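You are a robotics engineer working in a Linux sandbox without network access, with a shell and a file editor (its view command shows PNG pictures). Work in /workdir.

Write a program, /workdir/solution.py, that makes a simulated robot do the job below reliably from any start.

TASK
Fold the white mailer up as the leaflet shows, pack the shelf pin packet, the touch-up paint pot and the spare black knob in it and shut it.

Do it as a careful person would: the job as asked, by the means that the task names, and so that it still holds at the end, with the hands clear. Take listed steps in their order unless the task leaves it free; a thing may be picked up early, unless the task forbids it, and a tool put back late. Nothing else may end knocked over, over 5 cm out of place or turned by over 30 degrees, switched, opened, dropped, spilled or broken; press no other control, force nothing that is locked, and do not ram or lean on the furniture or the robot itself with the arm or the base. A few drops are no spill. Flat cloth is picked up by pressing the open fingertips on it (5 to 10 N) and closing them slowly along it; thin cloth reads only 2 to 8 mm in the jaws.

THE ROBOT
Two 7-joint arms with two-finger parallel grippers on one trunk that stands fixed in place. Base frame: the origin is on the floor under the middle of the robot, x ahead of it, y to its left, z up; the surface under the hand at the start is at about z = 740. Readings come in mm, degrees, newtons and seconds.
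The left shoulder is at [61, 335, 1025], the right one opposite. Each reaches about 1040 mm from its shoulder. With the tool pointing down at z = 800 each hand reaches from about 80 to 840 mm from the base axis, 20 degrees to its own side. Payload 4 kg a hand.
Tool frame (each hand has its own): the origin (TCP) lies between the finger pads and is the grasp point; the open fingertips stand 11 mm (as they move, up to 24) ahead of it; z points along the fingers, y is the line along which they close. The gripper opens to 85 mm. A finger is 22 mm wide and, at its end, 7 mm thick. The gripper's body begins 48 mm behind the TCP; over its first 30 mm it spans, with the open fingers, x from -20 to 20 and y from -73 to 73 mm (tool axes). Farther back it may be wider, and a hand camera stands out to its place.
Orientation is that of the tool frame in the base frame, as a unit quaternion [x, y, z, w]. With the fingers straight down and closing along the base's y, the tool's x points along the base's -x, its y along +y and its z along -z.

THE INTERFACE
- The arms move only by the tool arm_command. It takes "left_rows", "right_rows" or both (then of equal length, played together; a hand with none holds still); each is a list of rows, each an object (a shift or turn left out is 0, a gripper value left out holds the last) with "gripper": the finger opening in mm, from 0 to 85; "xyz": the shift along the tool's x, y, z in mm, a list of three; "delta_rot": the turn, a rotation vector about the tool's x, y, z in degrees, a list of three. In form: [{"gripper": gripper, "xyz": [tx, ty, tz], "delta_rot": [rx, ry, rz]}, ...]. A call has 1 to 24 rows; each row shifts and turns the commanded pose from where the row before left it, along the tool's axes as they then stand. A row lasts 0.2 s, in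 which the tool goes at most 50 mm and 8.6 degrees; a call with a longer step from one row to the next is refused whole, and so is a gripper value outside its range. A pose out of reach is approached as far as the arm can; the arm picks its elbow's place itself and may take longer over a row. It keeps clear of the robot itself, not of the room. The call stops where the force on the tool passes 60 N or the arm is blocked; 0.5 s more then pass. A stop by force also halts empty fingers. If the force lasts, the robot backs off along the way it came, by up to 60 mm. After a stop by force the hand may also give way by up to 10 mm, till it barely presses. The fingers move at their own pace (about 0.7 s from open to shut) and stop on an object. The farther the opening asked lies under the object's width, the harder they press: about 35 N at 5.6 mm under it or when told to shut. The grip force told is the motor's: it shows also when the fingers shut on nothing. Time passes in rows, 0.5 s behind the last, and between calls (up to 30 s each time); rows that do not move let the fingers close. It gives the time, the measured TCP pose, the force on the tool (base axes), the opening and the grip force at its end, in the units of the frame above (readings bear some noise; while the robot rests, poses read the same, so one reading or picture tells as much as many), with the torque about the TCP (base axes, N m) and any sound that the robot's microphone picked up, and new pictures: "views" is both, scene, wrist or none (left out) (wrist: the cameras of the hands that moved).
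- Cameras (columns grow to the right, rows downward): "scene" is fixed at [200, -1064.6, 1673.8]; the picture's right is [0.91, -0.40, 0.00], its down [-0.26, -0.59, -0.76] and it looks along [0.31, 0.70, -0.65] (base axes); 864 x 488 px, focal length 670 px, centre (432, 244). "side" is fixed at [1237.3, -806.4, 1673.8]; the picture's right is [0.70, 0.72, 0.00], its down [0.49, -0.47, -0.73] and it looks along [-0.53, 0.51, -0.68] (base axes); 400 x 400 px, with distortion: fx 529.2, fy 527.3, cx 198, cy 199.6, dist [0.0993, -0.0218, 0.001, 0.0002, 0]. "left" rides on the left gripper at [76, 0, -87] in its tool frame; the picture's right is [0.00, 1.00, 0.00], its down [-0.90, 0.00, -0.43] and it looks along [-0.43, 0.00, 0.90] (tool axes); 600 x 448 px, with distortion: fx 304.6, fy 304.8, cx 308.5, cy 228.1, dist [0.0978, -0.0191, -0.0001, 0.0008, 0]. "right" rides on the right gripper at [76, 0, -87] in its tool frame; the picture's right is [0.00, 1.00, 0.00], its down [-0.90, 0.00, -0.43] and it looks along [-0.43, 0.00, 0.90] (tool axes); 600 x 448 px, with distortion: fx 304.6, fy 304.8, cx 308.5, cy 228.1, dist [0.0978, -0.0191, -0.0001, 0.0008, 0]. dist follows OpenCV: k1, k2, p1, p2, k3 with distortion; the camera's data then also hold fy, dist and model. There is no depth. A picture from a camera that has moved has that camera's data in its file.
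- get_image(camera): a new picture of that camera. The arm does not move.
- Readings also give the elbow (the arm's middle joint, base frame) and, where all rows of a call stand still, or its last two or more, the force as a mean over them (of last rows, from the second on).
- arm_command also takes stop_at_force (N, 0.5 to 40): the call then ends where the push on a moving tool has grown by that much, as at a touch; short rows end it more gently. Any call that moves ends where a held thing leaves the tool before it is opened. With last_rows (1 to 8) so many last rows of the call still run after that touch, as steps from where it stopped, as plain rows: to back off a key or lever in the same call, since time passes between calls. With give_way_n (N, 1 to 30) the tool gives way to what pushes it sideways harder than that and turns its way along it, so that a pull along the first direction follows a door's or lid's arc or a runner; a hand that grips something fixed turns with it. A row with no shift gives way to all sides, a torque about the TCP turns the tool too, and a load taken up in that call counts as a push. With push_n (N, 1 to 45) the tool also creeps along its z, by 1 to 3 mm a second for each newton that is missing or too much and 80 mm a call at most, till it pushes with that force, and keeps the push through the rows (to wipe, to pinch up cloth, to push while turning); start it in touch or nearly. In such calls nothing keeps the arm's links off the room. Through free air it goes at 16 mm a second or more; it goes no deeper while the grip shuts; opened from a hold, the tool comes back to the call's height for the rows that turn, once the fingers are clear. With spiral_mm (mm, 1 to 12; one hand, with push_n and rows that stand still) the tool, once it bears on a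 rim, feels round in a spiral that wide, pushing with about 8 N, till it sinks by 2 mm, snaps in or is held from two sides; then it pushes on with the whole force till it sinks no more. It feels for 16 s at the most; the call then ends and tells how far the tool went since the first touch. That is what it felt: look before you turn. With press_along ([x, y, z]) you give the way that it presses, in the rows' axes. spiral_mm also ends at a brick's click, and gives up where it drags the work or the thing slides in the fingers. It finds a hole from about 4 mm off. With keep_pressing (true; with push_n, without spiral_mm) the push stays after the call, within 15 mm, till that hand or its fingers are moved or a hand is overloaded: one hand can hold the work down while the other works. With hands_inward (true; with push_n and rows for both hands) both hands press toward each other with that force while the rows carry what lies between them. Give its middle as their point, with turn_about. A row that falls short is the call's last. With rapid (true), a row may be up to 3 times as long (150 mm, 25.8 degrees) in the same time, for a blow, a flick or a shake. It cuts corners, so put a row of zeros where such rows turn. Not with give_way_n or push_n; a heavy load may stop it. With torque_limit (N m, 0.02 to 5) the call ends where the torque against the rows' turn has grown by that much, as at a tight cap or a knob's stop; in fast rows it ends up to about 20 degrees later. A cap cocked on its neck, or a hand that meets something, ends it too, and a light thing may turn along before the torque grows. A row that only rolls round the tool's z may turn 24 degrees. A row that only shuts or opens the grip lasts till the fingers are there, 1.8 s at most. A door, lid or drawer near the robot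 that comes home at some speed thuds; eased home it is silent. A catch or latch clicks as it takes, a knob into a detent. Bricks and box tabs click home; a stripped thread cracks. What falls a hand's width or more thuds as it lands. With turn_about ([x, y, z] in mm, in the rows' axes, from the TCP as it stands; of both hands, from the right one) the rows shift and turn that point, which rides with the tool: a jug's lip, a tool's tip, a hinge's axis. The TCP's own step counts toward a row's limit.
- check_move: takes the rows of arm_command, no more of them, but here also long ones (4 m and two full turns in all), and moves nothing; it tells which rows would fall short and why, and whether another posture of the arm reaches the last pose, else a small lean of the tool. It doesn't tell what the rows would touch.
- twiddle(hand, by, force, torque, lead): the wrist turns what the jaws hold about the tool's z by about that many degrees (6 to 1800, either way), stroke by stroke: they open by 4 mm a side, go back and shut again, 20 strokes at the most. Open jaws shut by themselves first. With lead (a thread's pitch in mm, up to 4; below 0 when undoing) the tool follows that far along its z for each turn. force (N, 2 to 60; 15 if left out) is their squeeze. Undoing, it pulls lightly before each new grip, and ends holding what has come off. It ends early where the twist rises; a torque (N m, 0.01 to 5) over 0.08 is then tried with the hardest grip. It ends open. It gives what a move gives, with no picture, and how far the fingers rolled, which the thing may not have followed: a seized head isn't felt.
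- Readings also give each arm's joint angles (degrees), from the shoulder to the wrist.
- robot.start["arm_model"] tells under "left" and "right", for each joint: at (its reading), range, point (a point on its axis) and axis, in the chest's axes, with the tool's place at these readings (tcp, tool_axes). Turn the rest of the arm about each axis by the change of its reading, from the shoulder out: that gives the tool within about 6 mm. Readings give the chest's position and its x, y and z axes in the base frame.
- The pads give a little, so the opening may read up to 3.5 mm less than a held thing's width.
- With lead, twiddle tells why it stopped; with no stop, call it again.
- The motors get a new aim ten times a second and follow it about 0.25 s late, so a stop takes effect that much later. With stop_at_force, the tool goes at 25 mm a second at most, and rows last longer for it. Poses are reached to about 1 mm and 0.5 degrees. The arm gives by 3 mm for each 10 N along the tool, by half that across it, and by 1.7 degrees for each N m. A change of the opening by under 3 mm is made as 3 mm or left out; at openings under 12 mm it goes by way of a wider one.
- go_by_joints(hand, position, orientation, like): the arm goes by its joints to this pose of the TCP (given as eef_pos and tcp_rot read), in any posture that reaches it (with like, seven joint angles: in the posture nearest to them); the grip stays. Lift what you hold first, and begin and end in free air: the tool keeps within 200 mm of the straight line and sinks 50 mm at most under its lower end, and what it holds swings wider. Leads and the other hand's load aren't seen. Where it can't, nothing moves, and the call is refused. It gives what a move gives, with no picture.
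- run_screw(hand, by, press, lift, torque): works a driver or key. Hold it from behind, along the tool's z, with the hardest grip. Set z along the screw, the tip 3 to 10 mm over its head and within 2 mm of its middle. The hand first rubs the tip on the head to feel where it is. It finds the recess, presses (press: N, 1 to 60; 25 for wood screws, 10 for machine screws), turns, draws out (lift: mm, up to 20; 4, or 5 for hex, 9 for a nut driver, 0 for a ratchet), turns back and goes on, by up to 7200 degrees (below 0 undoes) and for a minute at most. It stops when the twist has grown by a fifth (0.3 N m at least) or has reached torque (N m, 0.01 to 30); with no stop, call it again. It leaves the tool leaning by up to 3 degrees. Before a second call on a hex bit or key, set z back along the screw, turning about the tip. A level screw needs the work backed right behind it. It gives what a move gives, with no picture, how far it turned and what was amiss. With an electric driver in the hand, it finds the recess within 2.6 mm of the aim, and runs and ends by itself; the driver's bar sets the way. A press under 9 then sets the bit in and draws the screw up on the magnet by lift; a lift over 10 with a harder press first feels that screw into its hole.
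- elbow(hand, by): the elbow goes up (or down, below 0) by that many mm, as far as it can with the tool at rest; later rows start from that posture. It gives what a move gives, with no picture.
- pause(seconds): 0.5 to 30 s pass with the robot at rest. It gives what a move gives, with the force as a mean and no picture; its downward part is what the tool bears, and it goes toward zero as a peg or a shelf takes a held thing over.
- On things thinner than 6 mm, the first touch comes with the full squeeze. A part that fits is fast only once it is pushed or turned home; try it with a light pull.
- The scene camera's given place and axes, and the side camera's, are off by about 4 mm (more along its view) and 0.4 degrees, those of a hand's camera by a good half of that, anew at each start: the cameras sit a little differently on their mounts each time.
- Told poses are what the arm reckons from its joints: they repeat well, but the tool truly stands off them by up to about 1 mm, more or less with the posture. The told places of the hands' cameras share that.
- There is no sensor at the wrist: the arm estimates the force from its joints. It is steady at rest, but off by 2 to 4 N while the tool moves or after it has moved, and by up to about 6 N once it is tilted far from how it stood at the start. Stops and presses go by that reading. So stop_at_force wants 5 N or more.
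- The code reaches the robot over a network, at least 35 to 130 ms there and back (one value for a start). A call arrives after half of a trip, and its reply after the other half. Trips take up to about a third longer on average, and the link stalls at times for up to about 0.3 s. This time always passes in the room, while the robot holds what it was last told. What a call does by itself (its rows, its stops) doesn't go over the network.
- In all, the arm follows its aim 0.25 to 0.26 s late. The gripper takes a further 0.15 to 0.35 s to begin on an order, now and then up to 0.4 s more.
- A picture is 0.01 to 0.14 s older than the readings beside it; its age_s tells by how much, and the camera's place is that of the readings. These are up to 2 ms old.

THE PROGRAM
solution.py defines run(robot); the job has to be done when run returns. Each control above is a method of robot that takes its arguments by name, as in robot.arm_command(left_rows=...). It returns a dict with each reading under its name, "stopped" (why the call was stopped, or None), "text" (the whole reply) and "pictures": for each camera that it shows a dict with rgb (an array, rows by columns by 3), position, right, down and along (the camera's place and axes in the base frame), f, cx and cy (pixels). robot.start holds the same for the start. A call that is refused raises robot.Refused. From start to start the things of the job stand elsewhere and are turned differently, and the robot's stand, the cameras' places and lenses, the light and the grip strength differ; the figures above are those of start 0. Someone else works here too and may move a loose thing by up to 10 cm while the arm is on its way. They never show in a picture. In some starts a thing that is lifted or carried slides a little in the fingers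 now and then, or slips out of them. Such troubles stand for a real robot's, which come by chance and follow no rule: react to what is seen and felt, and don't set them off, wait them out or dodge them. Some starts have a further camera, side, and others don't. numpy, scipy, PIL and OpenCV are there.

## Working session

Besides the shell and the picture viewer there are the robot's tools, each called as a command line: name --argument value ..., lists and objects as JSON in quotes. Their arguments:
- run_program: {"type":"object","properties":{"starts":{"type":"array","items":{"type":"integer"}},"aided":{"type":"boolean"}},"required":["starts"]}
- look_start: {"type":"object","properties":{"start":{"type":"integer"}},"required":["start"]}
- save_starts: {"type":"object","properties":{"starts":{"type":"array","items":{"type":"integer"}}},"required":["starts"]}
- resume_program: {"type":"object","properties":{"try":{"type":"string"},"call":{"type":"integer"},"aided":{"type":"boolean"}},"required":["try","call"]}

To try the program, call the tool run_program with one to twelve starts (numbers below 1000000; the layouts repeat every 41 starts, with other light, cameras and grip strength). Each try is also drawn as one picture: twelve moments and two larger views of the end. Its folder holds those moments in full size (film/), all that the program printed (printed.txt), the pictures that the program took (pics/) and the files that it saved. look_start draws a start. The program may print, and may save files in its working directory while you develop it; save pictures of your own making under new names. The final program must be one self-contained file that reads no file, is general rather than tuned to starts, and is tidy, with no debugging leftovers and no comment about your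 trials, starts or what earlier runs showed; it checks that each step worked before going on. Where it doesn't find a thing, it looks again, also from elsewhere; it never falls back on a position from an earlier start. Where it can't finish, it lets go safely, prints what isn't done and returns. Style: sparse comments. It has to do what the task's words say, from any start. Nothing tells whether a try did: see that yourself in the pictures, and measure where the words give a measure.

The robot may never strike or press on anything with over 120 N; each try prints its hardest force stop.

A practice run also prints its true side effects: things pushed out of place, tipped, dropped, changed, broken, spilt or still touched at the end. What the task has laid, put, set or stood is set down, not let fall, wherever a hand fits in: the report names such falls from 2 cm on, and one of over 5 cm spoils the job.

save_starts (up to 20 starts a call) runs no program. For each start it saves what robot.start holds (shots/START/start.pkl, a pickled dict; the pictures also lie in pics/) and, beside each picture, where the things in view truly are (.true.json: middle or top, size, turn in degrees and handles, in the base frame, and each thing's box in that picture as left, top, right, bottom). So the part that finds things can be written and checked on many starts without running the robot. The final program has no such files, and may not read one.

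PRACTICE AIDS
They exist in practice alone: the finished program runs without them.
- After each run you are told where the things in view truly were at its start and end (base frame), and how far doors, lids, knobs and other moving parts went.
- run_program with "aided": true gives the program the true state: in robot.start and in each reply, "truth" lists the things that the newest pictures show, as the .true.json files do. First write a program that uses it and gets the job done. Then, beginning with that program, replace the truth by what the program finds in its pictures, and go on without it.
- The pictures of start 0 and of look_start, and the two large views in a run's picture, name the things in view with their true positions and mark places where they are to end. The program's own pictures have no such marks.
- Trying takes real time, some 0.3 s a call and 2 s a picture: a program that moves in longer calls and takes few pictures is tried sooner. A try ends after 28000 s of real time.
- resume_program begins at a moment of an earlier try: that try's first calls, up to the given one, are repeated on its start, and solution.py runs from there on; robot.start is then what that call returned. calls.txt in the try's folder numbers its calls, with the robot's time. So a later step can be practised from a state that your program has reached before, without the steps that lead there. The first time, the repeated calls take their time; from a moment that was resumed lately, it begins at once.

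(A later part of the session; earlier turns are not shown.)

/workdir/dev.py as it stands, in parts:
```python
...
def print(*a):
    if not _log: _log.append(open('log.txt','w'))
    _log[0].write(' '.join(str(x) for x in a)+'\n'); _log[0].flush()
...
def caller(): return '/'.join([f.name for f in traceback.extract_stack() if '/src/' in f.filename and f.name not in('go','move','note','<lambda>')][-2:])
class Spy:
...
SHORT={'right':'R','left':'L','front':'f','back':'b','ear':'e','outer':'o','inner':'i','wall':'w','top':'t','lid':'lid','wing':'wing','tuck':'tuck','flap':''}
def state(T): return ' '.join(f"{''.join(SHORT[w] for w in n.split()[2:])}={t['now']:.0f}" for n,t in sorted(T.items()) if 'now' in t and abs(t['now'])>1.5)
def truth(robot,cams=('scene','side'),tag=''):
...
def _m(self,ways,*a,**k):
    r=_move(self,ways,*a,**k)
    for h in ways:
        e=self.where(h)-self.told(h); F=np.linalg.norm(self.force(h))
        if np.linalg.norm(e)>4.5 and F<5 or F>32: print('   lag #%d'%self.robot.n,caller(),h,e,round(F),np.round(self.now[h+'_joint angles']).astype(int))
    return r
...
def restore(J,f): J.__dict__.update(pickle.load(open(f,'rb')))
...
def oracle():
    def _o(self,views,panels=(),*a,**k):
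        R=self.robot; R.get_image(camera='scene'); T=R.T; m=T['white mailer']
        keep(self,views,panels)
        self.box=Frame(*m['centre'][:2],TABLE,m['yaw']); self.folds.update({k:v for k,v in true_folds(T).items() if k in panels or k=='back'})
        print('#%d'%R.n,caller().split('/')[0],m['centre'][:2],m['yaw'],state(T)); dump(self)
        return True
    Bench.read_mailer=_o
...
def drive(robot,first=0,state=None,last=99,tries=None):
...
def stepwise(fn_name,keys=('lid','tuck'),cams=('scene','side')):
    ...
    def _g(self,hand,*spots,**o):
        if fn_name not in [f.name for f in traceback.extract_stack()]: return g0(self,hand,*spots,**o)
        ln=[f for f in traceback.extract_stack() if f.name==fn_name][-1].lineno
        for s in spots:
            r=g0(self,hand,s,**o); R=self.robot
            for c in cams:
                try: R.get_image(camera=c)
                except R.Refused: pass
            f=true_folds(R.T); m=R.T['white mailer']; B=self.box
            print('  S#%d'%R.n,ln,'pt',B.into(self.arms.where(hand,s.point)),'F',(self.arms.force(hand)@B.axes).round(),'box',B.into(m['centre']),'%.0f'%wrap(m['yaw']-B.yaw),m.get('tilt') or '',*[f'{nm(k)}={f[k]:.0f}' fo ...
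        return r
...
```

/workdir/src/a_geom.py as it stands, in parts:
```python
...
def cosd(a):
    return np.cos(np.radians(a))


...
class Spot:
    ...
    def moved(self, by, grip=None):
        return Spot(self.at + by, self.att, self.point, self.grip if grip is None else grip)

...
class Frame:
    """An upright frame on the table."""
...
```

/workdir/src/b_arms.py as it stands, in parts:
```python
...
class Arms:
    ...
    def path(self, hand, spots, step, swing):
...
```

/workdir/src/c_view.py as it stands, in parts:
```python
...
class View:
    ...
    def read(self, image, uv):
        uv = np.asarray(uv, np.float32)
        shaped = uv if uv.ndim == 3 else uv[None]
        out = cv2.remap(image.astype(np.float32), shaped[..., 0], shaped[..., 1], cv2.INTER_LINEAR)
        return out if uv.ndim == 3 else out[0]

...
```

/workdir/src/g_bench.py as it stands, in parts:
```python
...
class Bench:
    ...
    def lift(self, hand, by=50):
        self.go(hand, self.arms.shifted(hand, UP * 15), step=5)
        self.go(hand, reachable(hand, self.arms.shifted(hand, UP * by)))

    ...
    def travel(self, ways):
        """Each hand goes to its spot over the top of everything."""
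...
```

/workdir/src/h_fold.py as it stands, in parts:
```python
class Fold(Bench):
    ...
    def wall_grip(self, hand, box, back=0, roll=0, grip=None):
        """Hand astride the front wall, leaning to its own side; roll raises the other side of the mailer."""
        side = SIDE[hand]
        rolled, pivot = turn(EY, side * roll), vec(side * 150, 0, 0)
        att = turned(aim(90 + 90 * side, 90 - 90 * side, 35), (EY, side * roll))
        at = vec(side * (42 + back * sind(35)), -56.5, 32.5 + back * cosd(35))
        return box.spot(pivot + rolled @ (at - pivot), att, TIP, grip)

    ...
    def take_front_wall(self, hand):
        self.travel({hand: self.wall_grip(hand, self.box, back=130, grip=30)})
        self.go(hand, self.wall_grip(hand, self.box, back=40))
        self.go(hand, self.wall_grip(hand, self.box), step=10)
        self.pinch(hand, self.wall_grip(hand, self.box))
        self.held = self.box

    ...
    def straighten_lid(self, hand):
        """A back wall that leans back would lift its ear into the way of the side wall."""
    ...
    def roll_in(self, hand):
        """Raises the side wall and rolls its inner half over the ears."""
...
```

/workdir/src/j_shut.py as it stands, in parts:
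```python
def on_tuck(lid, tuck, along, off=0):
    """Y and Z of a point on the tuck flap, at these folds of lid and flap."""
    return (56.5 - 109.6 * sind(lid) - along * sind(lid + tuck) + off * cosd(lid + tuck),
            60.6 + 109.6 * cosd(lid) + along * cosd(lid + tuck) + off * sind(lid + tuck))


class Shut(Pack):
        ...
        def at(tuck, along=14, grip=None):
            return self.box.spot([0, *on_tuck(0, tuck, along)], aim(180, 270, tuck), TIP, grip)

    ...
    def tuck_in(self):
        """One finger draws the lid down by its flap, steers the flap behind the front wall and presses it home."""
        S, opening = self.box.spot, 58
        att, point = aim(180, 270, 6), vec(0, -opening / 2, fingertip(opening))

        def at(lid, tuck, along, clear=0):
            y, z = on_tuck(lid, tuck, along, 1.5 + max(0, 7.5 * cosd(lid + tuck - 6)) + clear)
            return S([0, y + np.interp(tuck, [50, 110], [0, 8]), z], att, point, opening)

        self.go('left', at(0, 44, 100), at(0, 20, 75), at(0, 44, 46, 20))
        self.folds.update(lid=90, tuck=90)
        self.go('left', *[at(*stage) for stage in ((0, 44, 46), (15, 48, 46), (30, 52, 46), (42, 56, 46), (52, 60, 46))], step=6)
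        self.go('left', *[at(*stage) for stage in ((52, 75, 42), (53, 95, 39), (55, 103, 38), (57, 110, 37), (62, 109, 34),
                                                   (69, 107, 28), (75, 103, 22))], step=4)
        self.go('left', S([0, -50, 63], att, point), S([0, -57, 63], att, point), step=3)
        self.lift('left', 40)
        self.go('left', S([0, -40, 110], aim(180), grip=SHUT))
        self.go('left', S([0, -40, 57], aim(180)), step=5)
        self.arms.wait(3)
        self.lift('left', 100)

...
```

```bash
cd /workdir && python - <<'E'
import glob
fs=sorted(glob.glob('runs/065_start0/pics/*_side.png')); print([f[-12:-9] for f in fs])
E
./M -c 4 -s 1.4 -b 90,100,310,300 'runs/065_start0/pics/388_side.png' 'runs/065_start0/pics/39[147]_side.png' 'runs/065_start0/pics/40[0369]_side.png'
```

```text
['379', '382', '385', '388', '391', '394', '397', '400', '403', '406', '409', '412', '415', '418', '421', '424', '427', '430', '434', '438', '441', '445', '449']
8 (1232, 560)
```

View /workdir/tmp/m.png

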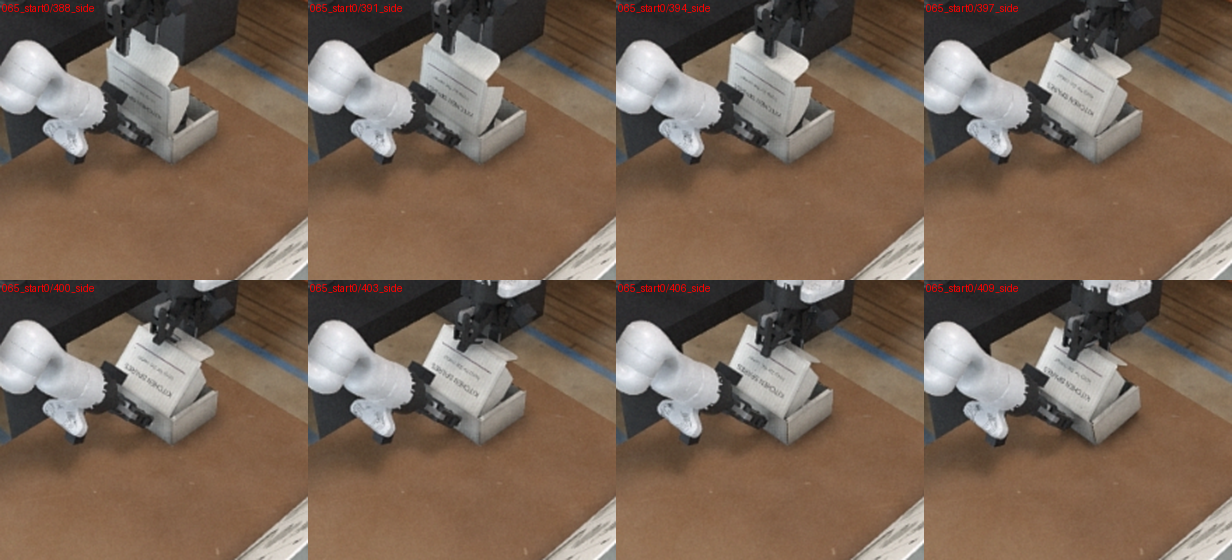

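```bash
cd /workdir && python - <<'E'
p='src/j_shut.py'; s=open(p).read()
a=s.index("        def at(lid, tuck, along, clear=0):"); b=s.index("        self.lift('left', 40)")
s=s[:a]+'''        def at(lid, tuck, along, clear=0):
            y, z = on_tuck(lid, tuck, along, 1.5 + max(0, 7.5 * cosd(lid + tuck - 6)) + clear)
            return S([0, y + np.interp(tuck, [50, 110], [0, 3]), z], att, point, opening)

        self.go('left', at(0, 44, 100), at(0, 20, 75), at(0, 44, 28, 20))
        self.folds.update(lid=90, tuck=90)
        self.go('left', *[at(*stage) for stage in ((0, 44, 28), (4, 58, 28), (14, 68, 29), (28, 76, 30), (42, 86, 31))], step=6)
        self.go('left', *[at(*stage) for stage in ((52, 100, 32), (57, 110, 31), (63, 110, 29), (69, 108, 26), (75, 104, 22))], step=4)
        self.go('left', S([0, -57, 63], att, point), step=3)
'''+s[b:]
open(p,'w').write(s)
E
cat > solution.py <<'E'
import sys; sys.path.insert(0,'/workdir'); import dev
def run(robot):
    dev.oracle(); dev.stepwise('tuck_in',('lid','tuck'),cams=('side',)); R=dev.Spy(robot); J=dev.Job(R); dev.restore(J,'/workdir/runs/063_start0/state_316.pkl')
    J.box=dev.Frame(505,-63,740,180); J.tuck_in()
E
sed -i "s/m=R.T\['white mailer'\]; B=self.box/m=R.T.get('white mailer',{'centre':(0,0,0),'yaw':0}); B=self.box/" dev.py; python - <<'E'
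import math
print(392 - math.sqrt(635 ** 2 - (505 - 61) ** 2))
E
```

```text
-61.97026334331633
```

resume_program --try "063_start0" --call 327 --aided true

```text
start 0: the program ran to its end; ended at 814 s after 43 calls; force stops 0; side effects: spares box back is still touched; picture: runs/066_start0/film.png
truly, at the start (base frame, mm): white mailer middle [521.0, -255.0, 741.0], turned -112.0 degrees; shelf pin packet middle [543.0, 25.0, 750.0], turned 117.0 degrees; white mailer inside top [525.0, -257.0, 743.0], turned -112.0 degrees; touch-up paint pot middle [624.0, 34.0, 755.0], turned -65.0 degrees; spare black knob middle [468.0, -2.0, 752.0], turned -15.0 degrees; white mailer right front ear middle [401.0, -325.0, 741.0], turned to -0.0 degrees (shut 90.0, open 0.0); white mailer right outer wall middle [476.0, -364.0, 741.0], turned to -0.0 degrees (shut 90.0, open 0.0); white mailer right wall top middle [464.0, -395.0, 741.0], turned to 0.0 degrees (shut 90.0, open 0.0); white mailer right inner wall middle [451.0, -425.0, 741.0], turned to 0.0 degrees (shut 90.0, open 0.0); white mailer front wall middle [442.0, -223.0, 741.0], turned to 0.0 degrees (shut 90.0, open 0.0); white mailer right back ear middle [557.0, -389.0, 741.0], turned to 0.0 degrees (shut 90.0, open 0.0); white mailer left front ear middle [484.0, -121.0, 741.0], turned to -0.0 degrees (shut 90.0, open 0.0); white mailer back wall middle [601.0, -288.0, 741.0], turned to -0.0 degrees (shut 90.0, open 0.0); white mailer left inner wall middle [590.0, -86.0, 741.0], turned to 0.0 degrees (shut 90.0, open 0.0); white mailer left wall top middle [578.0, -116.0, 741.0], turned to 0.0 degrees (shut 90.0, open 0.0); white mailer right lid wing middle [642.0, -412.0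, 741.0], turned to 0.0 degrees (shut 90.0, open 0.0)
truly, at the end (base frame, mm): white mailer middle [504.0, -64.0, 741.0], turned 180.0 degrees; shelf pin packet middle [505.0, -90.0, 753.0], turned 180.0 degrees; white mailer inside top [504.0, -68.0, 743.0], turned 180.0 degrees; touch-up paint pot middle [531.0, -44.0, 758.0], turned -64.0 degrees; spare black knob middle [478.0, -44.0, 755.0], turned -14.0 degrees; white mailer back wall middle [504.0, -120.0, 771.0], turned to 91.2 degrees (shut 90.0, open 0.0); white mailer tuck flap middle [504.0, -6.0, 861.0], turned to 47.8 degrees (shut 90.0, open 0.0); white mailer lid middle [504.0, -75.0, 833.0], turned to 52.2 degrees (shut 90.0, open 0.0); white mailer left back ear middle [589.0, -96.0, 769.0], turned to 89.5 degrees (shut 90.0, open 0.0); white mailer right back ear middle [419.0, -95.0, 769.0], turned to 89.5 degrees (shut 90.0, open 0.0); white mailer left inner wall middle [585.0, -65.0, 771.0], turned to 89.1 degrees (shut 90.0, open 0.0); white mailer right inner wall middle [423.0, -64.0, 773.0], turned to 98.2 degrees (shut 90.0, open 0.0); white mailer right lid wing middle [429.0, -62.0, 816.0], turned to 94.8 degrees (shut 90.0, open 0.0); white mailer left lid wing middle [580.0, -62.0, 816.0], turned to 93.2 degrees (shut 90.0, open 0.0); white mailer left wall top middle [589.0, -65.0, 801.0], turned to 90.2 degrees (shut 90.0, open 0.0); white mailer right wall top middle [419.0, -64.0, 801.0], turned to 81.0 degrees (shut 90.0, open 0.0)
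truly, parts that move: white mailer right front ear turns from 90 (shut) to 0 (open) degrees: -0 at the start, -0 to -0 on the way, -0 at the end; white mailer right outer wall turns from 90 (shut) to 0 (open) degrees: -0 at the start, -0 to 89.6 on the way, 89.6 at the end; white mailer right wall top turns from 90 (shut) to 0 (open) degrees: 0 at the start, 0 to 81 on the way, 81 at the end; white mailer right inner wall turns from 90 (shut) to 0 (open) degrees: 0 at the start, 0 to 98.4 on the way, 98.2 at the end; white mailer front wall turns from 90 (shut) to 0 (open) degrees: 0 at the start, 0 to 91.3 on the way, 90.8 at the end; white mailer right back ear turns from 90 (shut) to 0 (open) degrees: 0 at the start, 0 to 89.5 on the way, 89.5 at the end; white mailer left front ear turns from 90 (shut) to 0 (open) degrees: -0 at the start, -0 to 89.5 on the way, 89.5 at the end; white mailer back wall turns from 90 (shut) to 0 (open) degrees: -0 at the start, -0 to 91.3 on the way, 91.2 at the end
```

```bash
cd /workdir && ./L | grep -v lag
```

```text
  S#2 43 pt [  0.2  -8.  246.4] F [ 2.  0. -0.] box [1. 0. 1.] 0  lid=-1 tuck=46
  S#4 43 pt [  0.9  39.4 243.4] F [ 0. -1.  0.] box [1. 0. 1.] 0  lid=-1 tuck=46
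  S#6 43 pt [  1.2  56.9 208.7] F [ 0. -0. -1.] box [1. 0. 1.] 0  lid=-1 tuck=46
  S#8 45 pt [  0.4  42.2 195.7] F [1. 0. 0.] box [1. 0. 1.] 0  lid=-1 tuck=46
  S#10 45 pt [  0.5  27.7 188.6] F [-1.  1.  1.] box [1. 0. 1.] 0  lid=5 tuck=48
  S#12 45 pt [  0.8   2.6 175. ] F [-0.  2.  1.] box [1. 0. 1.] 0  lid=14 tuck=60
  S#14 45 pt [  1.2 -23.4 153. ] F [1. 0. 1.] box [1. 0. 1.] 0  lid=28 tuck=69
  S#16 45 pt [  0.6 -41.6 125.9] F [-0.  0.  3.] box [1. 1. 1.] 0  lid=43 tuck=77
  S#18 46 pt [  0.5 -46.8 101.8] F [ 1. -4.  3.] box [1. 3. 1.] 0  lid=54 tuck=90
  S#20 46 pt [  0.2 -44.4  90.9] F [ 1. -4.  3.] box [1. 3. 1.] 0  lid=58 tuck=103
  S#22 46 pt [  0.4 -45.8  84.3] F [ 2. -4.  3.] box [1. 3. 1.] 0  lid=61 tuck=104
  S#24 46 pt [  0.1 -47.4  78.8] F [ 2. -4.  9.] box [1. 3. 1.] 0  lid=61 tuck=103
  S#26 46 pt [ -0.1 -47.1  77.7] F [ 3. -3. 18.] box [1. 3. 1.] 0  lid=61 tuck=103
  S#28 47 pt [ -0.  -48.   76.4] F [ 2.  6. 18.] box [1. 3. 1.] 0  lid=61 tuck=102
  S#30 48 pt [  0.8 -29.3 101.9] F [0. 0. 3.] box [ 2. -5.  1.] 0  lid=61 tuck=103
  S#33 48 pt [ -0.2 -30.6 141.1] F [0. 0. 1.] box [1. 0. 1.] -1  lid=46 tuck=69
  S#35 49 pt [  0.3 -40.4 109.2] F [1. 1. 1.] box [ 1. -1.  2.] -1  lid=63 tuck=60
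  S#37 50 pt [ -1.4 -40.7  64.9] F [-0. -0. 10.] box [1. 1. 1.] -1  lid=87 tuck=39
  S#41 52 pt [ -0.1 -39.1  96.4] F [ 0. -0.  1.] box [1. 1. 1.] 0  lid=83 tuck=48
  S#43 52 pt [  0.4 -39.5 195.6] F [ 1.  1. -2.] box [1. 1. 1.] 0  lid=52 tuck=48
```

```bash
cd /workdir && python - <<'E'
p='src/j_shut.py'; s=open(p).read()
s=s.replace("np.interp(tuck, [50, 110], [0, 3])","np.interp(tuck, [50, 110], [0, 9])")
open(p,'w').write(s)
E
sed -i 's/J.tuck_in()/J.tuck_in(); J.arms.wait(20); J.go("right", J.arms.shifted("right", -30*dev.EY)); J.park("right"); J.arms.wait(20); dev.truth(R)/' solution.py
```

```text
(no output)
```

resume_program --try "063_start0" --call 327 --aided true

```text
start 0: the program ran to its end; ended at 860 s after 48 calls; force stops 0; side effects: none; picture: runs/067_start0/film.png
truly, at the start (base frame, mm): white mailer middle [521.0, -255.0, 741.0], turned -112.0 degrees; shelf pin packet middle [543.0, 25.0, 750.0], turned 117.0 degrees; white mailer inside top [525.0, -257.0, 743.0], turned -112.0 degrees; touch-up paint pot middle [624.0, 34.0, 755.0], turned -65.0 degrees; spare black knob middle [468.0, -2.0, 752.0], turned -15.0 degrees; white mailer right front ear middle [401.0, -325.0, 741.0], turned to -0.0 degrees (shut 90.0, open 0.0); white mailer right outer wall middle [476.0, -364.0, 741.0], turned to -0.0 degrees (shut 90.0, open 0.0); white mailer right wall top middle [464.0, -395.0, 741.0], turned to 0.0 degrees (shut 90.0, open 0.0); white mailer right inner wall middle [451.0, -425.0, 741.0], turned to 0.0 degrees (shut 90.0, open 0.0); white mailer front wall middle [442.0, -223.0, 741.0], turned to 0.0 degrees (shut 90.0, open 0.0); white mailer right back ear middle [557.0, -389.0, 741.0], turned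 to 0.0 degrees (shut 90.0, open 0.0); white mailer left front ear middle [484.0, -121.0, 741.0], turned to -0.0 degrees (shut 90.0, open 0.0); white mailer back wall middle [601.0, -288.0, 741.0], turned to -0.0 degrees (shut 90.0, open 0.0); white mailer left inner wall middle [590.0, -86.0, 741.0], turned to 0.0 degrees (shut 90.0, open 0.0); white mailer left wall top middle [578.0, -116.0, 741.0], turned to 0.0 degrees (shut 90.0, open 0.0); white mailer right lid wing middle [642.0, -412.0, 741.0], turned to 0.0 degrees (shut 90.0, open 0.0)
truly, at the end (base frame, mm): white mailer middle [503.0, -59.0, 741.0], turned 180.0 degrees; shelf pin packet middle [505.0, -86.0, 753.0], turned 180.0 degrees; white mailer inside top [503.0, -63.0, 743.0], turned 180.0 degrees; touch-up paint pot middle [531.0, -40.0, 758.0], turned -64.0 degrees; spare black knob middle [477.0, -40.0, 755.0], turned -15.0 degrees; white mailer lid middle [503.0, -60.0, 798.0], turned to 91.5 degrees (shut 90.0, open 0.0); white mailer left wall top middle [588.0, -60.0, 801.0], turned to 90.4 degrees (shut 90.0, open 0.0); white mailer right wall top middle [418.0, -59.0, 801.0], turned to 80.8 degrees (shut 90.0, open 0.0); white mailer front wall middle [503.0, -3.0, 771.0], turned to 89.4 degrees (shut 90.0, open 0.0); white mailer tuck flap middle [503.0, -6.0, 770.0], turned to 88.1 degrees (shut 90.0, open 0.0); white mailer left lid wing middle [579.0, -60.0, 777.0], turned to 93.2 degrees (shut 90.0, open 0.0); white mailer right lid wing middle [428.0, -60.0, 777.0], turned to 94.8 degrees (shut 90.0, open 0.0); white mailer left inner wall middle [585.0, -60.0, 771.0], turned to 88.9 degrees (shut 90.0, open 0.0); white mailer right inner wall middle [422.0, -59.0, 773.0],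 turned to 98.4 degrees (shut 90.0, open 0.0); white mailer right front ear middle [418.0, -27.0, 770.0], turned to 89.5 degrees (shut 90.0, open 0.0); white mailer back wall middle [503.0, -115.0, 771.0], turned to 91.0 degrees (shut 90.0, open 0.0)
truly, parts that move: white mailer right front ear turns from 90 (shut) to 0 (open) degrees: -0 at the start, -0 to 89.5 on the way, 89.5 at the end; white mailer right outer wall turns from 90 (shut) to 0 (open) degrees: -0 at the start, -0 to -0 on the way, -0 at the end; white mailer right wall top turns from 90 (shut) to 0 (open) degrees: 0 at the start, 0 to 80.8 on the way, 80.8 at the end; white mailer right inner wall turns from 90 (shut) to 0 (open) degrees: 0 at the start, 0 to 98.4 on the way, 98.4 at the end; white mailer front wall turns from 90 (shut) to 0 (open) degrees: 0 at the start, 0 to 90 on the way, 89.4 at the end; white mailer right back ear turns from 90 (shut) to 0 (open) degrees: 0 at the start, 0 to 89.5 on the way, 89.5 at the end; white mailer left front ear turns from 90 (shut) to 0 (open) degrees: -0 at the start, -0 to -0 on the way, -0 at the end; white mailer back wall turns from 90 (shut) to 0 (open) degrees: -0 at the start, -0 to 91.3 on the way, 91 at the end
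```

```bash
cd /workdir && ./L | grep -v lag | tail -n +5
```

```text
  S#10 45 pt [  0.6  27.9 188.2] F [-1.  1.  0.] box [1. 0. 1.] 0  lid=5 tuck=49
  S#12 45 pt [  0.7   4.5 175. ] F [-0.  2.  2.] box [1. 0. 1.] 0  lid=13 tuck=62
  S#14 45 pt [  0.9 -21.  152.8] F [1. 1. 3.] box [1. 0. 1.] 0  lid=27 tuck=73
  S#16 45 pt [  0.9 -38.7 124.9] F [-0. -1.  4.] box [1. 2. 1.] 0  lid=42 tuck=82
  S#18 46 pt [  0.4 -41.1 101.6] F [ 1. -4.  4.] box [1. 3. 1.] 0  lid=53 tuck=102
  S#20 46 pt [  0.3 -38.2  90.9] F [ 2. -5.  4.] box [1. 3. 1.] 0  lid=58 tuck=117
  S#22 46 pt [  0.6 -40.4  82.2] F [ 2. -4.  2.] box [1. 3. 1.] 0  lid=63 tuck=117
  S#24 46 pt [  0.5 -42.9  73. ] F [ 1. -4.  2.] box [1. 3. 1.] 0  lid=68 tuck=116
  S#26 46 pt [  0.7 -44.   69. ] F [-1. -2.  6.] box [1. 3. 1.] 0  lid=70 tuck=114
  S#28 47 pt [  0.8 -53.6  66. ] F [0. 4. 4.] box [ 2. -3.  1.] 0  lid=74 tuck=107
  S#31 48 pt [ -0.4 -30.5 100.8] F [ 0. -0. -1.] box [ 2. -4.  1.] 0  lid=72 tuck=103
  S#33 48 pt [  0.1 -30.9 139.4] F [-0.  0. -0.] box [ 2. -4.  1.] 0  lid=72 tuck=103
  S#35 49 pt [ -0.  -39.7 109.5] F [ 1. -1.  1.] box [ 2. -4.  1.] 0  lid=72 tuck=103
  S#37 50 pt [ -0.3 -39.8  57.9] F [ 1. -1.  4.] box [ 2. -4.  1.] 0  lid=92 tuck=88
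  S#40 52 pt [  0.5 -40.2  96.6] F [-0.  0. -0.] box [ 2. -4.  1.] 0  lid=92 tuck=88
  S#42 52 pt [  0.2 -39.9 196.2] F [ 0. -0. -1.] box [ 2. -4.  1.] 0  lid=92 tuck=88
#48  box [503.0, -59.0, 741.0] 180.0  bw=91 fw=89 Lbe=90 Liw=89 Llidwing=93 Low=90 Lwt=90 lid=92 Rbe=90 Rfe=90 Riw=98 Rlidwing=95 Rwt=81 tuck=88
```

```bash
cd /workdir && python - <<'E'
p='src/j_shut.py'; s=open(p).read()
s=s.replace("[50, 110], [0, 9])","[50, 110], [0, 8])")
open(p,'w').write(s)
p='src/h_fold.py'; s=open(p).read()
s=s.replace("""        self.travel({hand: self.wall_grip(hand, self.box, back=130, grip=30)})
        self.go(hand, self.wall_grip(hand, self.box, back=40))
        self.go(hand, self.wall_grip(hand, self.box), step=10)
""","""        outward = self.box.axes @ vec(0, -7, 0)
        self.travel({hand: self.wall_grip(hand, self.box, back=130, grip=46).moved(outward)})
        self.go(hand, self.wall_grip(hand, self.box, back=40).moved(outward))
        self.go(hand, self.wall_grip(hand, self.box).moved(outward), step=10)
""")
open(p,'w').write(s)
p='dev.py'; s=open(p).read()
s=s.replace("def state(T): return ' '.join(f\"{''.join(SHORT[w] for w in n.split()[2:])}={t['now']:.0f}\" for n,t in sorted(T.items()) if 'now' in t and abs(t['now'])>1.5)",
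"""_seen={}
def state(T):
    new={n:t['now'] for n,t in sorted(T.items()) if 'now' in t and abs(t['now']-_seen.get(n,0))>2.5}; _seen.update(new)
    return ' '.join(f"{''.join(SHORT[w] for w in n.split()[2:])}={v:.0f}" for n,v in new.items())""")
s=s.replace("np.linalg.norm(e)>4.5 and F<5 or F>32","np.linalg.norm(e)>6.5 and F<5 and 'back_off' not in caller() or F>38")
open(p,'w').write(s)
E
cat > solution.py <<'E'
import sys; sys.path.insert(0,'/workdir'); import dev
def run(robot):
    dev.oracle(); dev.drive(robot,tries=1)
E
cat > LL <<'E'
#!/bin/bash
n=$(ls /workdir/runs | tail -1 | cut -c1-3); n=${1:-$n}
for d in /workdir/runs/${n}_*; do echo "== $(basename $d)"; cat $d/log.txt; done
E
chmod +x LL
```

```text
(no output)
```

run_program --starts '[7,3,12]' --aided true

```text
start 7: the program ran to its end; ended at 383 s after 151 calls; force stops 0; side effects: spares box left inner is still touched; picture: runs/068_start7/film.png
truly, at the start (base frame, mm): white mailer middle [517.0, -157.0, 741.0], turned -66.0 degrees; shelf pin packet middle [599.0, 99.0, 750.0], turned -136.0 degrees; white mailer inside top [521.0, -156.0, 743.0], turned -66.0 degrees; touch-up paint pot middle [482.0, 98.0, 755.0], turned -117.0 degrees; spare black knob middle [714.0, 56.0, 752.0], turned -31.0 degrees; white mailer right wall top middle [578.0, -295.0, 741.0], turned to 0.0 degrees (shut 90.0, open 0.0); white mailer right inner wall middle [591.0, -325.0, 741.0], turned to 0.0 degrees (shut 90.0, open 0.0); white mailer right outer wall middle [565.0, -265.0, 741.0], turned to -0.0 degrees (shut 90.0, open 0.0); white mailer right front ear middle [484.0, -292.0, 741.0], turned to -0.0 degrees (shut 90.0, open 0.0); white mailer right back ear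 middle [639.0, -224.0, 741.0], turned to 0.0 degrees (shut 90.0, open 0.0); white mailer front wall middle [439.0, -192.0, 741.0], turned to 0.0 degrees (shut 90.0, open 0.0); white mailer left inner wall middle [444.0, 10.0, 741.0], turned to 0.0 degrees (shut 90.0, open 0.0); white mailer left back ear middle [551.0, -23.0, 741.0], turned to 0.0 degrees (shut 90.0, open 0.0); white mailer left wall top middle [457.0, -19.0, 741.0], turned to 0.0 degrees (shut 90.0, open 0.0); white mailer back wall middle [596.0, -123.0, 741.0], turned to -0.0 degrees (shut 90.0, open 0.0); white mailer left lid wing middle [635.0, 2.0, 741.0], turned to 0.0 degrees (shut 90.0, open 0.0)
truly, at the end (base frame, mm): white mailer middle [449.0, -220.0, 892.0], turned 69.0 degrees; shelf pin packet middle [599.0, 99.0, 750.0], turned -136.0 degrees; white mailer inside top [444.0, -219.0, 891.0], turned 69.0 degrees; touch-up paint pot middle [482.0, 98.0, 755.0], turned -117.0 degrees; spare black knob middle [714.0, 56.0, 752.0], turned -31.0 degrees; white mailer left inner wall middle [389.0, -293.0, 1035.0], turned to -2.1 degrees (shut 90.0, open 0.0); white mailer left wall top middle [401.0, -293.0, 1006.0], turned to 12.8 degrees (shut 90.0, open 0.0); white mailer left outer wall middle [414.0, -288.0, 976.0], turned to 35.4 degrees (shut 90.0, open 0.0); white mailer left front ear middle [448.0, -261.0, 978.0], turned to 90.0 degrees (shut 90.0, open 0.0); white mailer left back ear middle [383.0, -257.0, 953.0], turned to 93.9 degrees (shut 90.0, open 0.0); white mailer left lid wing middle [326.0, -210.0, 1003.0], turned to 12.2 degrees (shut 90.0, open 0.0); white mailer front wall middle [493.0, -200.0, 933.0], turned to 88.9 degrees (shut 90.0, open 0.0); white mailer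 back wall middle [384.0, -199.0, 887.0], turned to 79.6 degrees (shut 90.0, open 0.0); white mailer lid middle [348.0, -141.0, 937.0], turned to 1.5 degrees (shut 90.0, open 0.0); white mailer tuck flap middle [316.0, -85.0, 985.0], turned to 0.9 degrees (shut 90.0, open 0.0); white mailer right lid wing middle [375.0, -70.0, 874.0], turned to 0.2 degrees (shut 90.0, open 0.0)
truly, parts that move: white mailer right wall top turns from 90 (shut) to 0 (open) degrees: 0 at the start, -0.3 to 1.9 on the way, 1.2 at the end; white mailer right inner wall turns from 90 (shut) to 0 (open) degrees: 0 at the start, 0 to 0.7 on the way, 0.5 at the end; white mailer right outer wall turns from 90 (shut) to 0 (open) degrees: -0 at the start, -0.5 to 4.4 on the way, 0.6 at the end; white mailer right front ear turns from 90 (shut) to 0 (open) degrees: -0 at the start, -41.2 to 0.1 on the way, -20.6 at the end; white mailer right back ear turns from 90 (shut) to 0 (open) degrees: 0 at the start, -65.6 to 0.3 on the way, -36.5 at the end; white mailer front wall turns from 90 (shut) to 0 (open) degrees: 0 at the start, 0 to 150 on the way, 88.9 at the end; white mailer left inner wall turns from 90 (shut) to 0 (open) degrees: 0 at the start, -5.8 to 11.4 on the way, -2.1 at the end; white mailer left back ear turns from 90 (shut) to 0 (open) degrees: 0 at the start, -65.6 to 159.1 on the way, 93.9 at the end

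start 3: the program ran to its end; ended at 392 s after 151 calls; force stops 1, the hardest at 60 N; side effects: spares box front is still touched; spares box left inner is still touched; picture: runs/068_start3/film.png
truly, at the start (base frame, mm): white mailer middle [547.0, -239.0, 742.0], turned -148.0 degrees; shelf pin packet middle [611.0, 51.0, 750.0], turned 30.0 degrees; white mailer inside top [549.0, -243.0, 743.0], turned -148.0 degrees; touch-up paint pot middle [421.0, 49.0, 755.0], turned -105.0 degrees; spare black knob middle [428.0, -17.0, 752.0], turned -32.0 degrees; white mailer right back ear middle [498.0, -369.0, 742.0], turned to -0.0 degrees (shut 90.0, open 0.0); white mailer right lid wing middle [553.0, -437.0, 743.0], turned to 0.2 degrees (shut 90.0, open 0.0); white mailer right wall top middle [418.0, -318.0, 742.0], turned to 0.0 degrees (shut 90.0, open 0.0); white mailer right outer wall middle [446.0, -301.0, 742.0], turned to -0.0 degrees (shut 90.0, open 0.0); white mailer right inner wall middle [391.0, -335.0, 742.0], turned to 0.0 degrees (shut 90.0, open 0.0); white mailer back wall middle [592.0, -313.0, 742.0], turned to 0.4 degrees (shut 90.0, open 0.0); white mailer lid middle [636.0, -385.0, 743.0], turned to 0.4 degrees (shut 90.0, open 0.0); white mailer right front ear middle [409.0, -225.0, 742.0], turned to -0.0 degrees (shut 90.0, open 0.0); white mailer tuck flap middle [678.0, -453.0, 744.0], turned to 0.0 degrees (shut 90.0, open 0.0); white mailer front wall middle [502.0, -166.0, 742.0], turned to 0.0 degrees (shut 90.0, open 0.0); white mailer left lid wing middle [721.0, -334.0, 743.0], turned to -0.0 degrees (shut 90.0, open 0.0)
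truly, at the end (base frame, mm): white mailer middle [512.0, -214.0, 742.0], turned 90.0 degrees; shelf pin packet middle [611.0, 51.0, 750.0], turned 30.0 degrees; white mailer inside top [508.0, -214.0, 743.0], turned 90.0 degrees; touch-up paint pot middle [421.0, 49.0, 755.0], turned -105.0 degrees; spare black knob middle [428.0, -17.0, 752.0], turned -32.0 degrees; white mailer left inner wall middle [512.0, -305.0, 832.0], turned to 1.7 degrees (shut 90.0, open 0.0); white mailer left wall top middle [512.0, -317.0, 802.0], turned to 35.9 degrees (shut 90.0, open 0.0); white mailer right front ear middle [570.0, -104.0, 770.0], turned to -0.2 degrees (shut 90.0, open 0.0); white mailer front wall middle [569.0, -214.0, 771.0], turned to 89.9 degrees (shut 90.0, open 0.0); white mailer left outer wall middle [512.0, -310.0, 770.0], turned to 73.9 degrees (shut 90.0, open 0.0); white mailer left lid wing middle [459.0, -312.0, 856.0], turned to 0.9 degrees (shut 90.0, open 0.0); white mailer left front ear middle [544.0, -297.0, 770.0], turned to 93.5 degrees (shut 90.0, open 0.0); white mailer left back ear middle [481.0, -297.0, 769.0], turned to 93.4 degrees (shut 90.0, open 0.0); white mailer right outer wall middle [513.0, -96.0, 742.0], turned to 0.9 degrees (shut 90.0, open 0.0); white mailer lid middle [459.0, -214.0, 855.0], turned to 1.1 degrees (shut 90.0, open 0.0); white mailer back wall middle [456.0, -214.0, 771.0], turned to 90.9 degrees (shut 90.0, open 0.0)
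truly, parts that move: white mailer right back ear turns from 90 (shut) to 0 (open) degrees: -0 at the start, -67.6 to 0.3 on the way, -37.8 at the end; white mailer right lid wing turns from 90 (shut) to 0 (open) degrees: 0.2 at the start, 0.2 to 1 on the way, 0.8 at the end; white mailer right wall top turns from 90 (shut) to 0 (open) degrees: 0 at the start, -0.7 to 3.1 on the way, 1.2 at the end; white mailer right outer wall turns from 90 (shut) to 0 (open) degrees: -0 at the start, -0.4 to 2.6 on the way, 0.9 at the end; white mailer right inner wall turns from 90 (shut) to 0 (open) degrees: 0 at the start, -0.1 to 1.7 on the way, 0.6 at the end; white mailer back wall turns from 90 (shut) to 0 (open) degrees: 0.4 at the start, -0.1 to 158.9 on the way, 90.9 at the end; white mailer lid turns from 90 (shut) to 0 (open) degrees: 0.4 at the start, -3.4 to 12.1 on the way, 1.1 at the end; white mailer right front ear turns from 90 (shut) to 0 (open) degrees: -0 at the start, -0.2 to 0.7 on the way, -0.2 at the end

start 12: the program ran to its end; ended at 379 s after 146 calls; force stops 0; side effects: none; picture: runs/068_start12/film.png
truly, at the start (base frame, mm): white mailer middle [473.0, -111.0, 741.0], turned -79.0 degrees; shelf pin packet middle [476.0, 164.0, 750.0], turned 8.0 degrees; white mailer inside top [477.0, -110.0, 743.0], turned -79.0 degrees; touch-up paint pot middle [380.0, 191.0, 755.0], turned -66.0 degrees; spare black knob middle [709.0, 188.0, 752.0], turned -57.0 degrees; white mailer right outer wall middle [495.0, -227.0, 741.0], turned to -0.0 degrees (shut 90.0, open 0.0); white mailer right wall top middle [501.0, -259.0, 741.0], turned to 0.0 degrees (shut 90.0, open 0.0); white mailer right inner wall middle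 [507.0, -291.0, 741.0], turned to 0.0 degrees (shut 90.0, open 0.0); white mailer right back ear middle [576.0, -203.0, 741.0], turned to 0.0 degrees (shut 90.0, open 0.0); white mailer right front ear middle [410.0, -234.0, 741.0], turned to -0.0 degrees (shut 90.0, open 0.0); white mailer back wall middle [558.0, -95.0, 741.0], turned to -0.0 degrees (shut 90.0, open 0.0); white mailer front wall middle [389.0, -127.0, 741.0], turned to 0.0 degrees (shut 90.0, open 0.0); white mailer left inner wall middle [439.0, 69.0, 741.0], turned to 0.0 degrees (shut 90.0, open 0.0); white mailer right lid wing middle [659.0, -176.0, 741.0], turned to 0.0 degrees (shut 90.0, open 0.0); white mailer left wall top middle [445.0, 37.0, 741.0], turned to 0.0 degrees (shut 90.0, open 0.0); white mailer left back ear middle [536.0, 13.0, 741.0], turned to 0.0 degrees (shut 90.0, open 0.0)
truly, at the end (base frame, mm): white mailer middle [453.0, -134.0, 741.0], turned 88.0 degrees; shelf pin packet middle [546.0, 112.0, 750.0], turned 9.0 degrees; white mailer inside top [449.0, -134.0, 743.0], turned 88.0 degrees; touch-up paint pot middle [380.0, 191.0, 755.0], turned -66.0 degrees; spare black knob middle [709.0, 188.0, 752.0], turned -57.0 degrees; white mailer tuck flap middle [431.0, -133.0, 924.0], turned to -14.2 degrees (shut 90.0, open 0.0); white mailer left lid wing middle [401.0, -231.0, 849.0], turned to 0.9 degrees (shut 90.0, open 0.0); white mailer lid middle [404.0, -132.0, 849.0], turned to 39.2 degrees (shut 90.0, open 0.0); white mailer left back ear middle [410.0, -216.0, 775.0], turned to 93.4 degrees (shut 90.0, open 0.0); white mailer back wall middle [389.0, -132.0, 770.0], turned to 75.1 degrees (shut 90.0, open 0.0); white mailer left front ear middle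 [482.0, -222.0, 770.0], turned to 85.3 degrees (shut 90.0, open 0.0); white mailer right lid wing middle [407.0, -33.0, 849.0], turned to 0.2 degrees (shut 90.0, open 0.0); white mailer left inner wall middle [446.0, -316.0, 749.0], turned to 5.2 degrees (shut 90.0, open 0.0); white mailer left wall top middle [447.0, -284.0, 742.0], turned to 7.7 degrees (shut 90.0, open 0.0); white mailer left outer wall middle [449.0, -252.0, 742.0], turned to 0.1 degrees (shut 90.0, open 0.0); white mailer front wall middle [509.0, -136.0, 771.0], turned to 89.5 degrees (shut 90.0, open 0.0)
truly, parts that move: white mailer right outer wall turns from 90 (shut) to 0 (open) degrees: -0 at the start, -0.5 to 2.6 on the way, 0.7 at the end; white mailer right wall top turns from 90 (shut) to 0 (open) degrees: 0 at the start, -0.4 to 0.7 on the way, 0.3 at the end; white mailer right inner wall turns from 90 (shut) to 0 (open) degrees: 0 at the start, 0 to 0.7 on the way, 0.5 at the end; white mailer right back ear turns from 90 (shut) to 0 (open) degrees: 0 at the start, -65.5 to 0.4 on the way, -36.5 at the end; white mailer right front ear turns from 90 (shut) to 0 (open) degrees: -0 at the start, -46.5 to 0.2 on the way, -24 at the end; white mailer back wall turns from 90 (shut) to 0 (open) degrees: -0 at the start, -0.1 to 158.3 on the way, 75.1 at the end; white mailer front wall turns from 90 (shut) to 0 (open) degrees: 0 at the start, 0 to 151.4 on the way, 89.5 at the end; white mailer left inner wall turns from 90 (shut) to 0 (open) degrees: 0 at the start, 0 to 9.5 on the way, 5.2 at the end
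```

```bash
cd /workdir && ./LL
```

```text
== 068_start12
#15 survey near 332 475,-110,-79 q0.99 | err [ 1.8  1.  -0.4] 
    {'shelf pin packet': array([476., 166.]), 'paint pot': array([382., 192.]), 'black knob': array([712., 192.])}
#25 lay_out [489.0, -76.0] -121.0 
#36 lay_out [468.0, -36.0] -169.0 
#45 lay_out [495.0, -44.0] -179.0 
#64 stands [495.0, -29.0] -179.0 fw=90 Rfe=-24
   lag #79 back_wall/push_wall right [ 1.5 -5.6 14.8] 40 [  -9   49  -40  113   -4   16 -103]
#89 stands [498.0, -21.0] -178.0 bw=97 fw=77 lid=4 Rbe=-37
#100 side [456.0, -137.0] 90.0 bw=91 fw=90 Lfe=-24
#118 side [455.0, -137.0] 90.0 bw=86 Lbe=94 Lfe=95
#146 is_locked [453.0, -134.0] 88.0 bw=75 Lfe=85 Liw=5 Lwt=8 lid=39 tuck=-14
CHECK FAILED 2 lock the side wall on the right
== 068_start3
#15 survey near 332 547,-241,-148 q0.97 | err [ 0.1 -1.5 -0.5] 
    {'shelf pin packet': array([610.,  50.]), 'paint pot': array([422.,  46.]), 'black knob': array([426., -16.])}
#26 lay_out [516.0, -164.0] 179.0 
#35 lay_out [526.0, -160.0] -179.0 
#45 lay_out [525.0, -160.0] -180.0 
#70 stands [523.0, -176.0] -178.0 fw=78
#82 back_wall [519.0, -137.0] -180.0 
   lag #98 back_wall/push_wall right [ 0.  -6.9 14. ] 39 [-26  50 -43 113   0  23 -95]
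#108 stands [524.0, -128.0] -178.0 bw=96 fw=68 Rbe=-38
#119 side [511.0, -217.0] 90.0 bw=90 fw=89
#137 side [511.0, -216.0] 90.0 bw=85 Lbe=94 Lfe=94
   note #151 side/roll_in ['stopped in row 17 (right hand): the force on the tool passed its limit at 60 N (the readings are from after the stop); the command']
 range(40, 121, 10)], step=10)
    ~~~~~~~^^^^^^^^^^^^^^^^^^^^^^^^^^^^^^^^^^^^^^^^^^^^^^^^^^^^^^^^^^
  File "/workdir/src/g_bench.py", line 17, in go
    return self.arms.move({hand: list(spots)}, **options)
           ~~~~~~~~~~~~~~^^^^^^^^^^^^^^^^^^^^^^^^^^^^^^^^
  File "/workdir/dev.py", line 39, in _m
    r=_move(self,ways,*a,**k)
  File "/workdir/src/b_arms.py", line 113, in move
    raise Failed(self.now['stopped'])
dev.Failed: stopped in row 17 (right hand): the force on the tool passed its limit at 60 N (the readings are from after the stop); the commanded pose is now the measured one

== 068_start7
#15 survey near 380 516,-158,-66 q0.98 | err [-0.6 -1.  -0.4] 
    {'shelf pin packet': array([598.,  99.]), 'paint pot': array([481.,  96.]), 'black knob': array([714.,  57.])}
#26 lay_out [511.0, -151.0] -113.0 
#37 lay_out [512.0, -136.0] -153.0 
#48 lay_out [537.0, -124.0] 180.0 
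#67 stands [538.0, -112.0] -180.0 fw=89 Rfe=-21
   lag #82 back_wall/push_wall right [ 0.3 -5.7 16.1] 41 [ -23   52  -46  109    8   24 -104]
#92 stands [542.0, -106.0] -178.0 bw=96 fw=75 lid=4 Rbe=-37
#103 side [505.0, -164.0] 90.0 bw=91 fw=90 Lfe=-21
#121 side [505.0, -164.0] 90.0 bw=85 Lbe=94 Lfe=94
   lag #136 side/roll_in right [  3.8 -12.9  21.4] 50 [-21  50 -51 103  52  54 -55]
   lag #137 side/lock_wall right [  3.9 -11.   21.4] 49 [-21  51 -52 103  53  55 -56]
   lag #138 side/lock_wall right [  3.8 -10.9  21.4] 48 [-21  51 -52 103  53  55 -56]
   lag #139 side/lock_wall right [  3.9 -10.8  21.4] 48 [-21  51 -52 103  53  55 -56]
#151 is_locked [449.0, -220.0] 69.0 bw=80 Lfe=90 Llidwing=12 Low=35 Lwt=13
CHECK FAILED 2 lock the side wall on the right
```

```bash
cd /workdir && cat > solution.py <<'E'
import sys; sys.path.insert(0,'/workdir'); import dev
def run(robot):
    dev.oracle(); dev.stepwise('roll_in',(('outer',-1),('top',-1),('inner',-1)),cams=('scene',)); R=dev.Spy(robot); J=dev.Job(R)
    t=robot.start['time']; dev.restore(J,'/workdir/runs/068_start3/state_137.pkl' if abs(robot.start['left_eef_pos'][0]-568)<20 else '/workdir/runs/068_start12/state_118.pkl')
    try: J.straighten_lid('right'); J.roll_in('right')
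    except Exception as e: dev.print(e)
E
```

```text
(no output)
```

resume_program --try "068_start3" --call 137 --aided true

```text
start 3: the program ran to its end; ended at 418 s after 77 calls; force stops 0; side effects: spares box front is still touched; spares box left side is still touched; spares box left inner is still touched; picture: runs/069_start3/film.png
truly, at the start (base frame, mm): white mailer middle [547.0, -239.0, 742.0], turned -148.0 degrees; shelf pin packet middle [611.0, 51.0, 750.0], turned 30.0 degrees; white mailer inside top [549.0, -243.0, 743.0], turned -148.0 degrees; touch-up paint pot middle [421.0, 49.0, 755.0], turned -105.0 degrees; spare black knob middle [428.0, -17.0, 752.0], turned -32.0 degrees; white mailer right back ear middle [498.0, -369.0, 742.0], turned to -0.0 degrees (shut 90.0, open 0.0); white mailer right lid wing middle [553.0, -437.0, 743.0], turned to 0.2 degrees (shut 90.0, open 0.0); white mailer right wall top middle [418.0, -318.0, 742.0], turned to 0.0 degrees (shut 90.0, open 0.0); white mailer right outer wall middle [446.0, -301.0, 742.0], turned to -0.0 degrees (shut 90.0, open 0.0); white mailer right inner wall middle [391.0, -335.0, 742.0], turned to 0.0 degrees (shut 90.0, open 0.0); white mailer back wall middle [592.0, -313.0, 742.0], turned to 0.4 degrees (shut 90.0, open 0.0); white mailer lid middle [636.0, -385.0, 743.0], turned to 0.4 degrees (shut 90.0, open 0.0); white mailer right front ear middle [409.0, -225.0, 742.0], turned to -0.0 degrees (shut 90.0, open 0.0); white mailer tuck flap middle [678.0, -453.0, 744.0], turned to 0.0 degrees (shut 90.0, open 0.0); white mailer front wall middle [502.0, -166.0, 742.0], turned to 0.0 degrees (shut 90.0, open 0.0); white mailer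 left lid wing middle [721.0, -334.0, 743.0], turned to -0.0 degrees (shut 90.0, open 0.0)
truly, at the end (base frame, mm): white mailer middle [512.0, -218.0, 742.0], turned 90.0 degrees; shelf pin packet middle [611.0, 51.0, 750.0], turned 30.0 degrees; white mailer inside top [508.0, -218.0, 743.0], turned 90.0 degrees; touch-up paint pot middle [421.0, 49.0, 755.0], turned -105.0 degrees; spare black knob middle [428.0, -17.0, 752.0], turned -32.0 degrees; white mailer left inner wall middle [512.0, -290.0, 773.0], turned to 64.6 degrees (shut 90.0, open 0.0); white mailer left outer wall middle [512.0, -307.0, 771.0], turned to 89.0 degrees (shut 90.0, open 0.0); white mailer left wall top middle [512.0, -304.0, 800.0], turned to 96.4 degrees (shut 90.0, open 0.0); white mailer left back ear middle [481.0, -303.0, 770.0], turned to 89.5 degrees (shut 90.0, open 0.0); white mailer left front ear middle [544.0, -303.0, 770.0], turned to 89.5 degrees (shut 90.0, open 0.0); white mailer right front ear middle [568.0, -108.0, 770.0], turned to -0.2 degrees (shut 90.0, open 0.0); white mailer front wall middle [568.0, -217.0, 771.0], turned to 89.8 degrees (shut 90.0, open 0.0); white mailer left lid wing middle [457.0, -317.0, 856.0], turned to 1.1 degrees (shut 90.0, open 0.0); white mailer right outer wall middle [511.0, -100.0, 742.0], turned to 0.9 degrees (shut 90.0, open 0.0); white mailer back wall middle [455.0, -218.0, 771.0], turned to 89.9 degrees (shut 90.0, open 0.0); white mailer right wall top middle [511.0, -67.0, 743.0], turned to 1.2 degrees (shut 90.0, open 0.0)
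truly, parts that move: white mailer right back ear turns from 90 (shut) to 0 (open) degrees: -0 at the start, -67.6 to 0.3 on the way, -37.8 at the end; white mailer right lid wing turns from 90 (shut) to 0 (open) degrees: 0.2 at the start, 0.2 to 1 on the way, 0.8 at the end; white mailer right wall top turns from 90 (shut) to 0 (open) degrees: 0 at the start, -0.7 to 2.9 on the way, 1.2 at the end; white mailer right outer wall turns from 90 (shut) to 0 (open) degrees: -0 at the start, -0.4 to 2.6 on the way, 0.9 at the end; white mailer right inner wall turns from 90 (shut) to 0 (open) degrees: 0 at the start, -0.1 to 1.7 on the way, 1.5 at the end; white mailer back wall turns from 90 (shut) to 0 (open) degrees: 0.4 at the start, -0.1 to 158.9 on the way, 89.9 at the end; white mailer lid turns from 90 (shut) to 0 (open) degrees: 0.4 at the start, -3.4 to 12.1 on the way, 1.1 at the end; white mailer right front ear turns from 90 (shut) to 0 (open) degrees: -0 at the start, -0.2 to 0.7 on the way, -0.2 at the end
```

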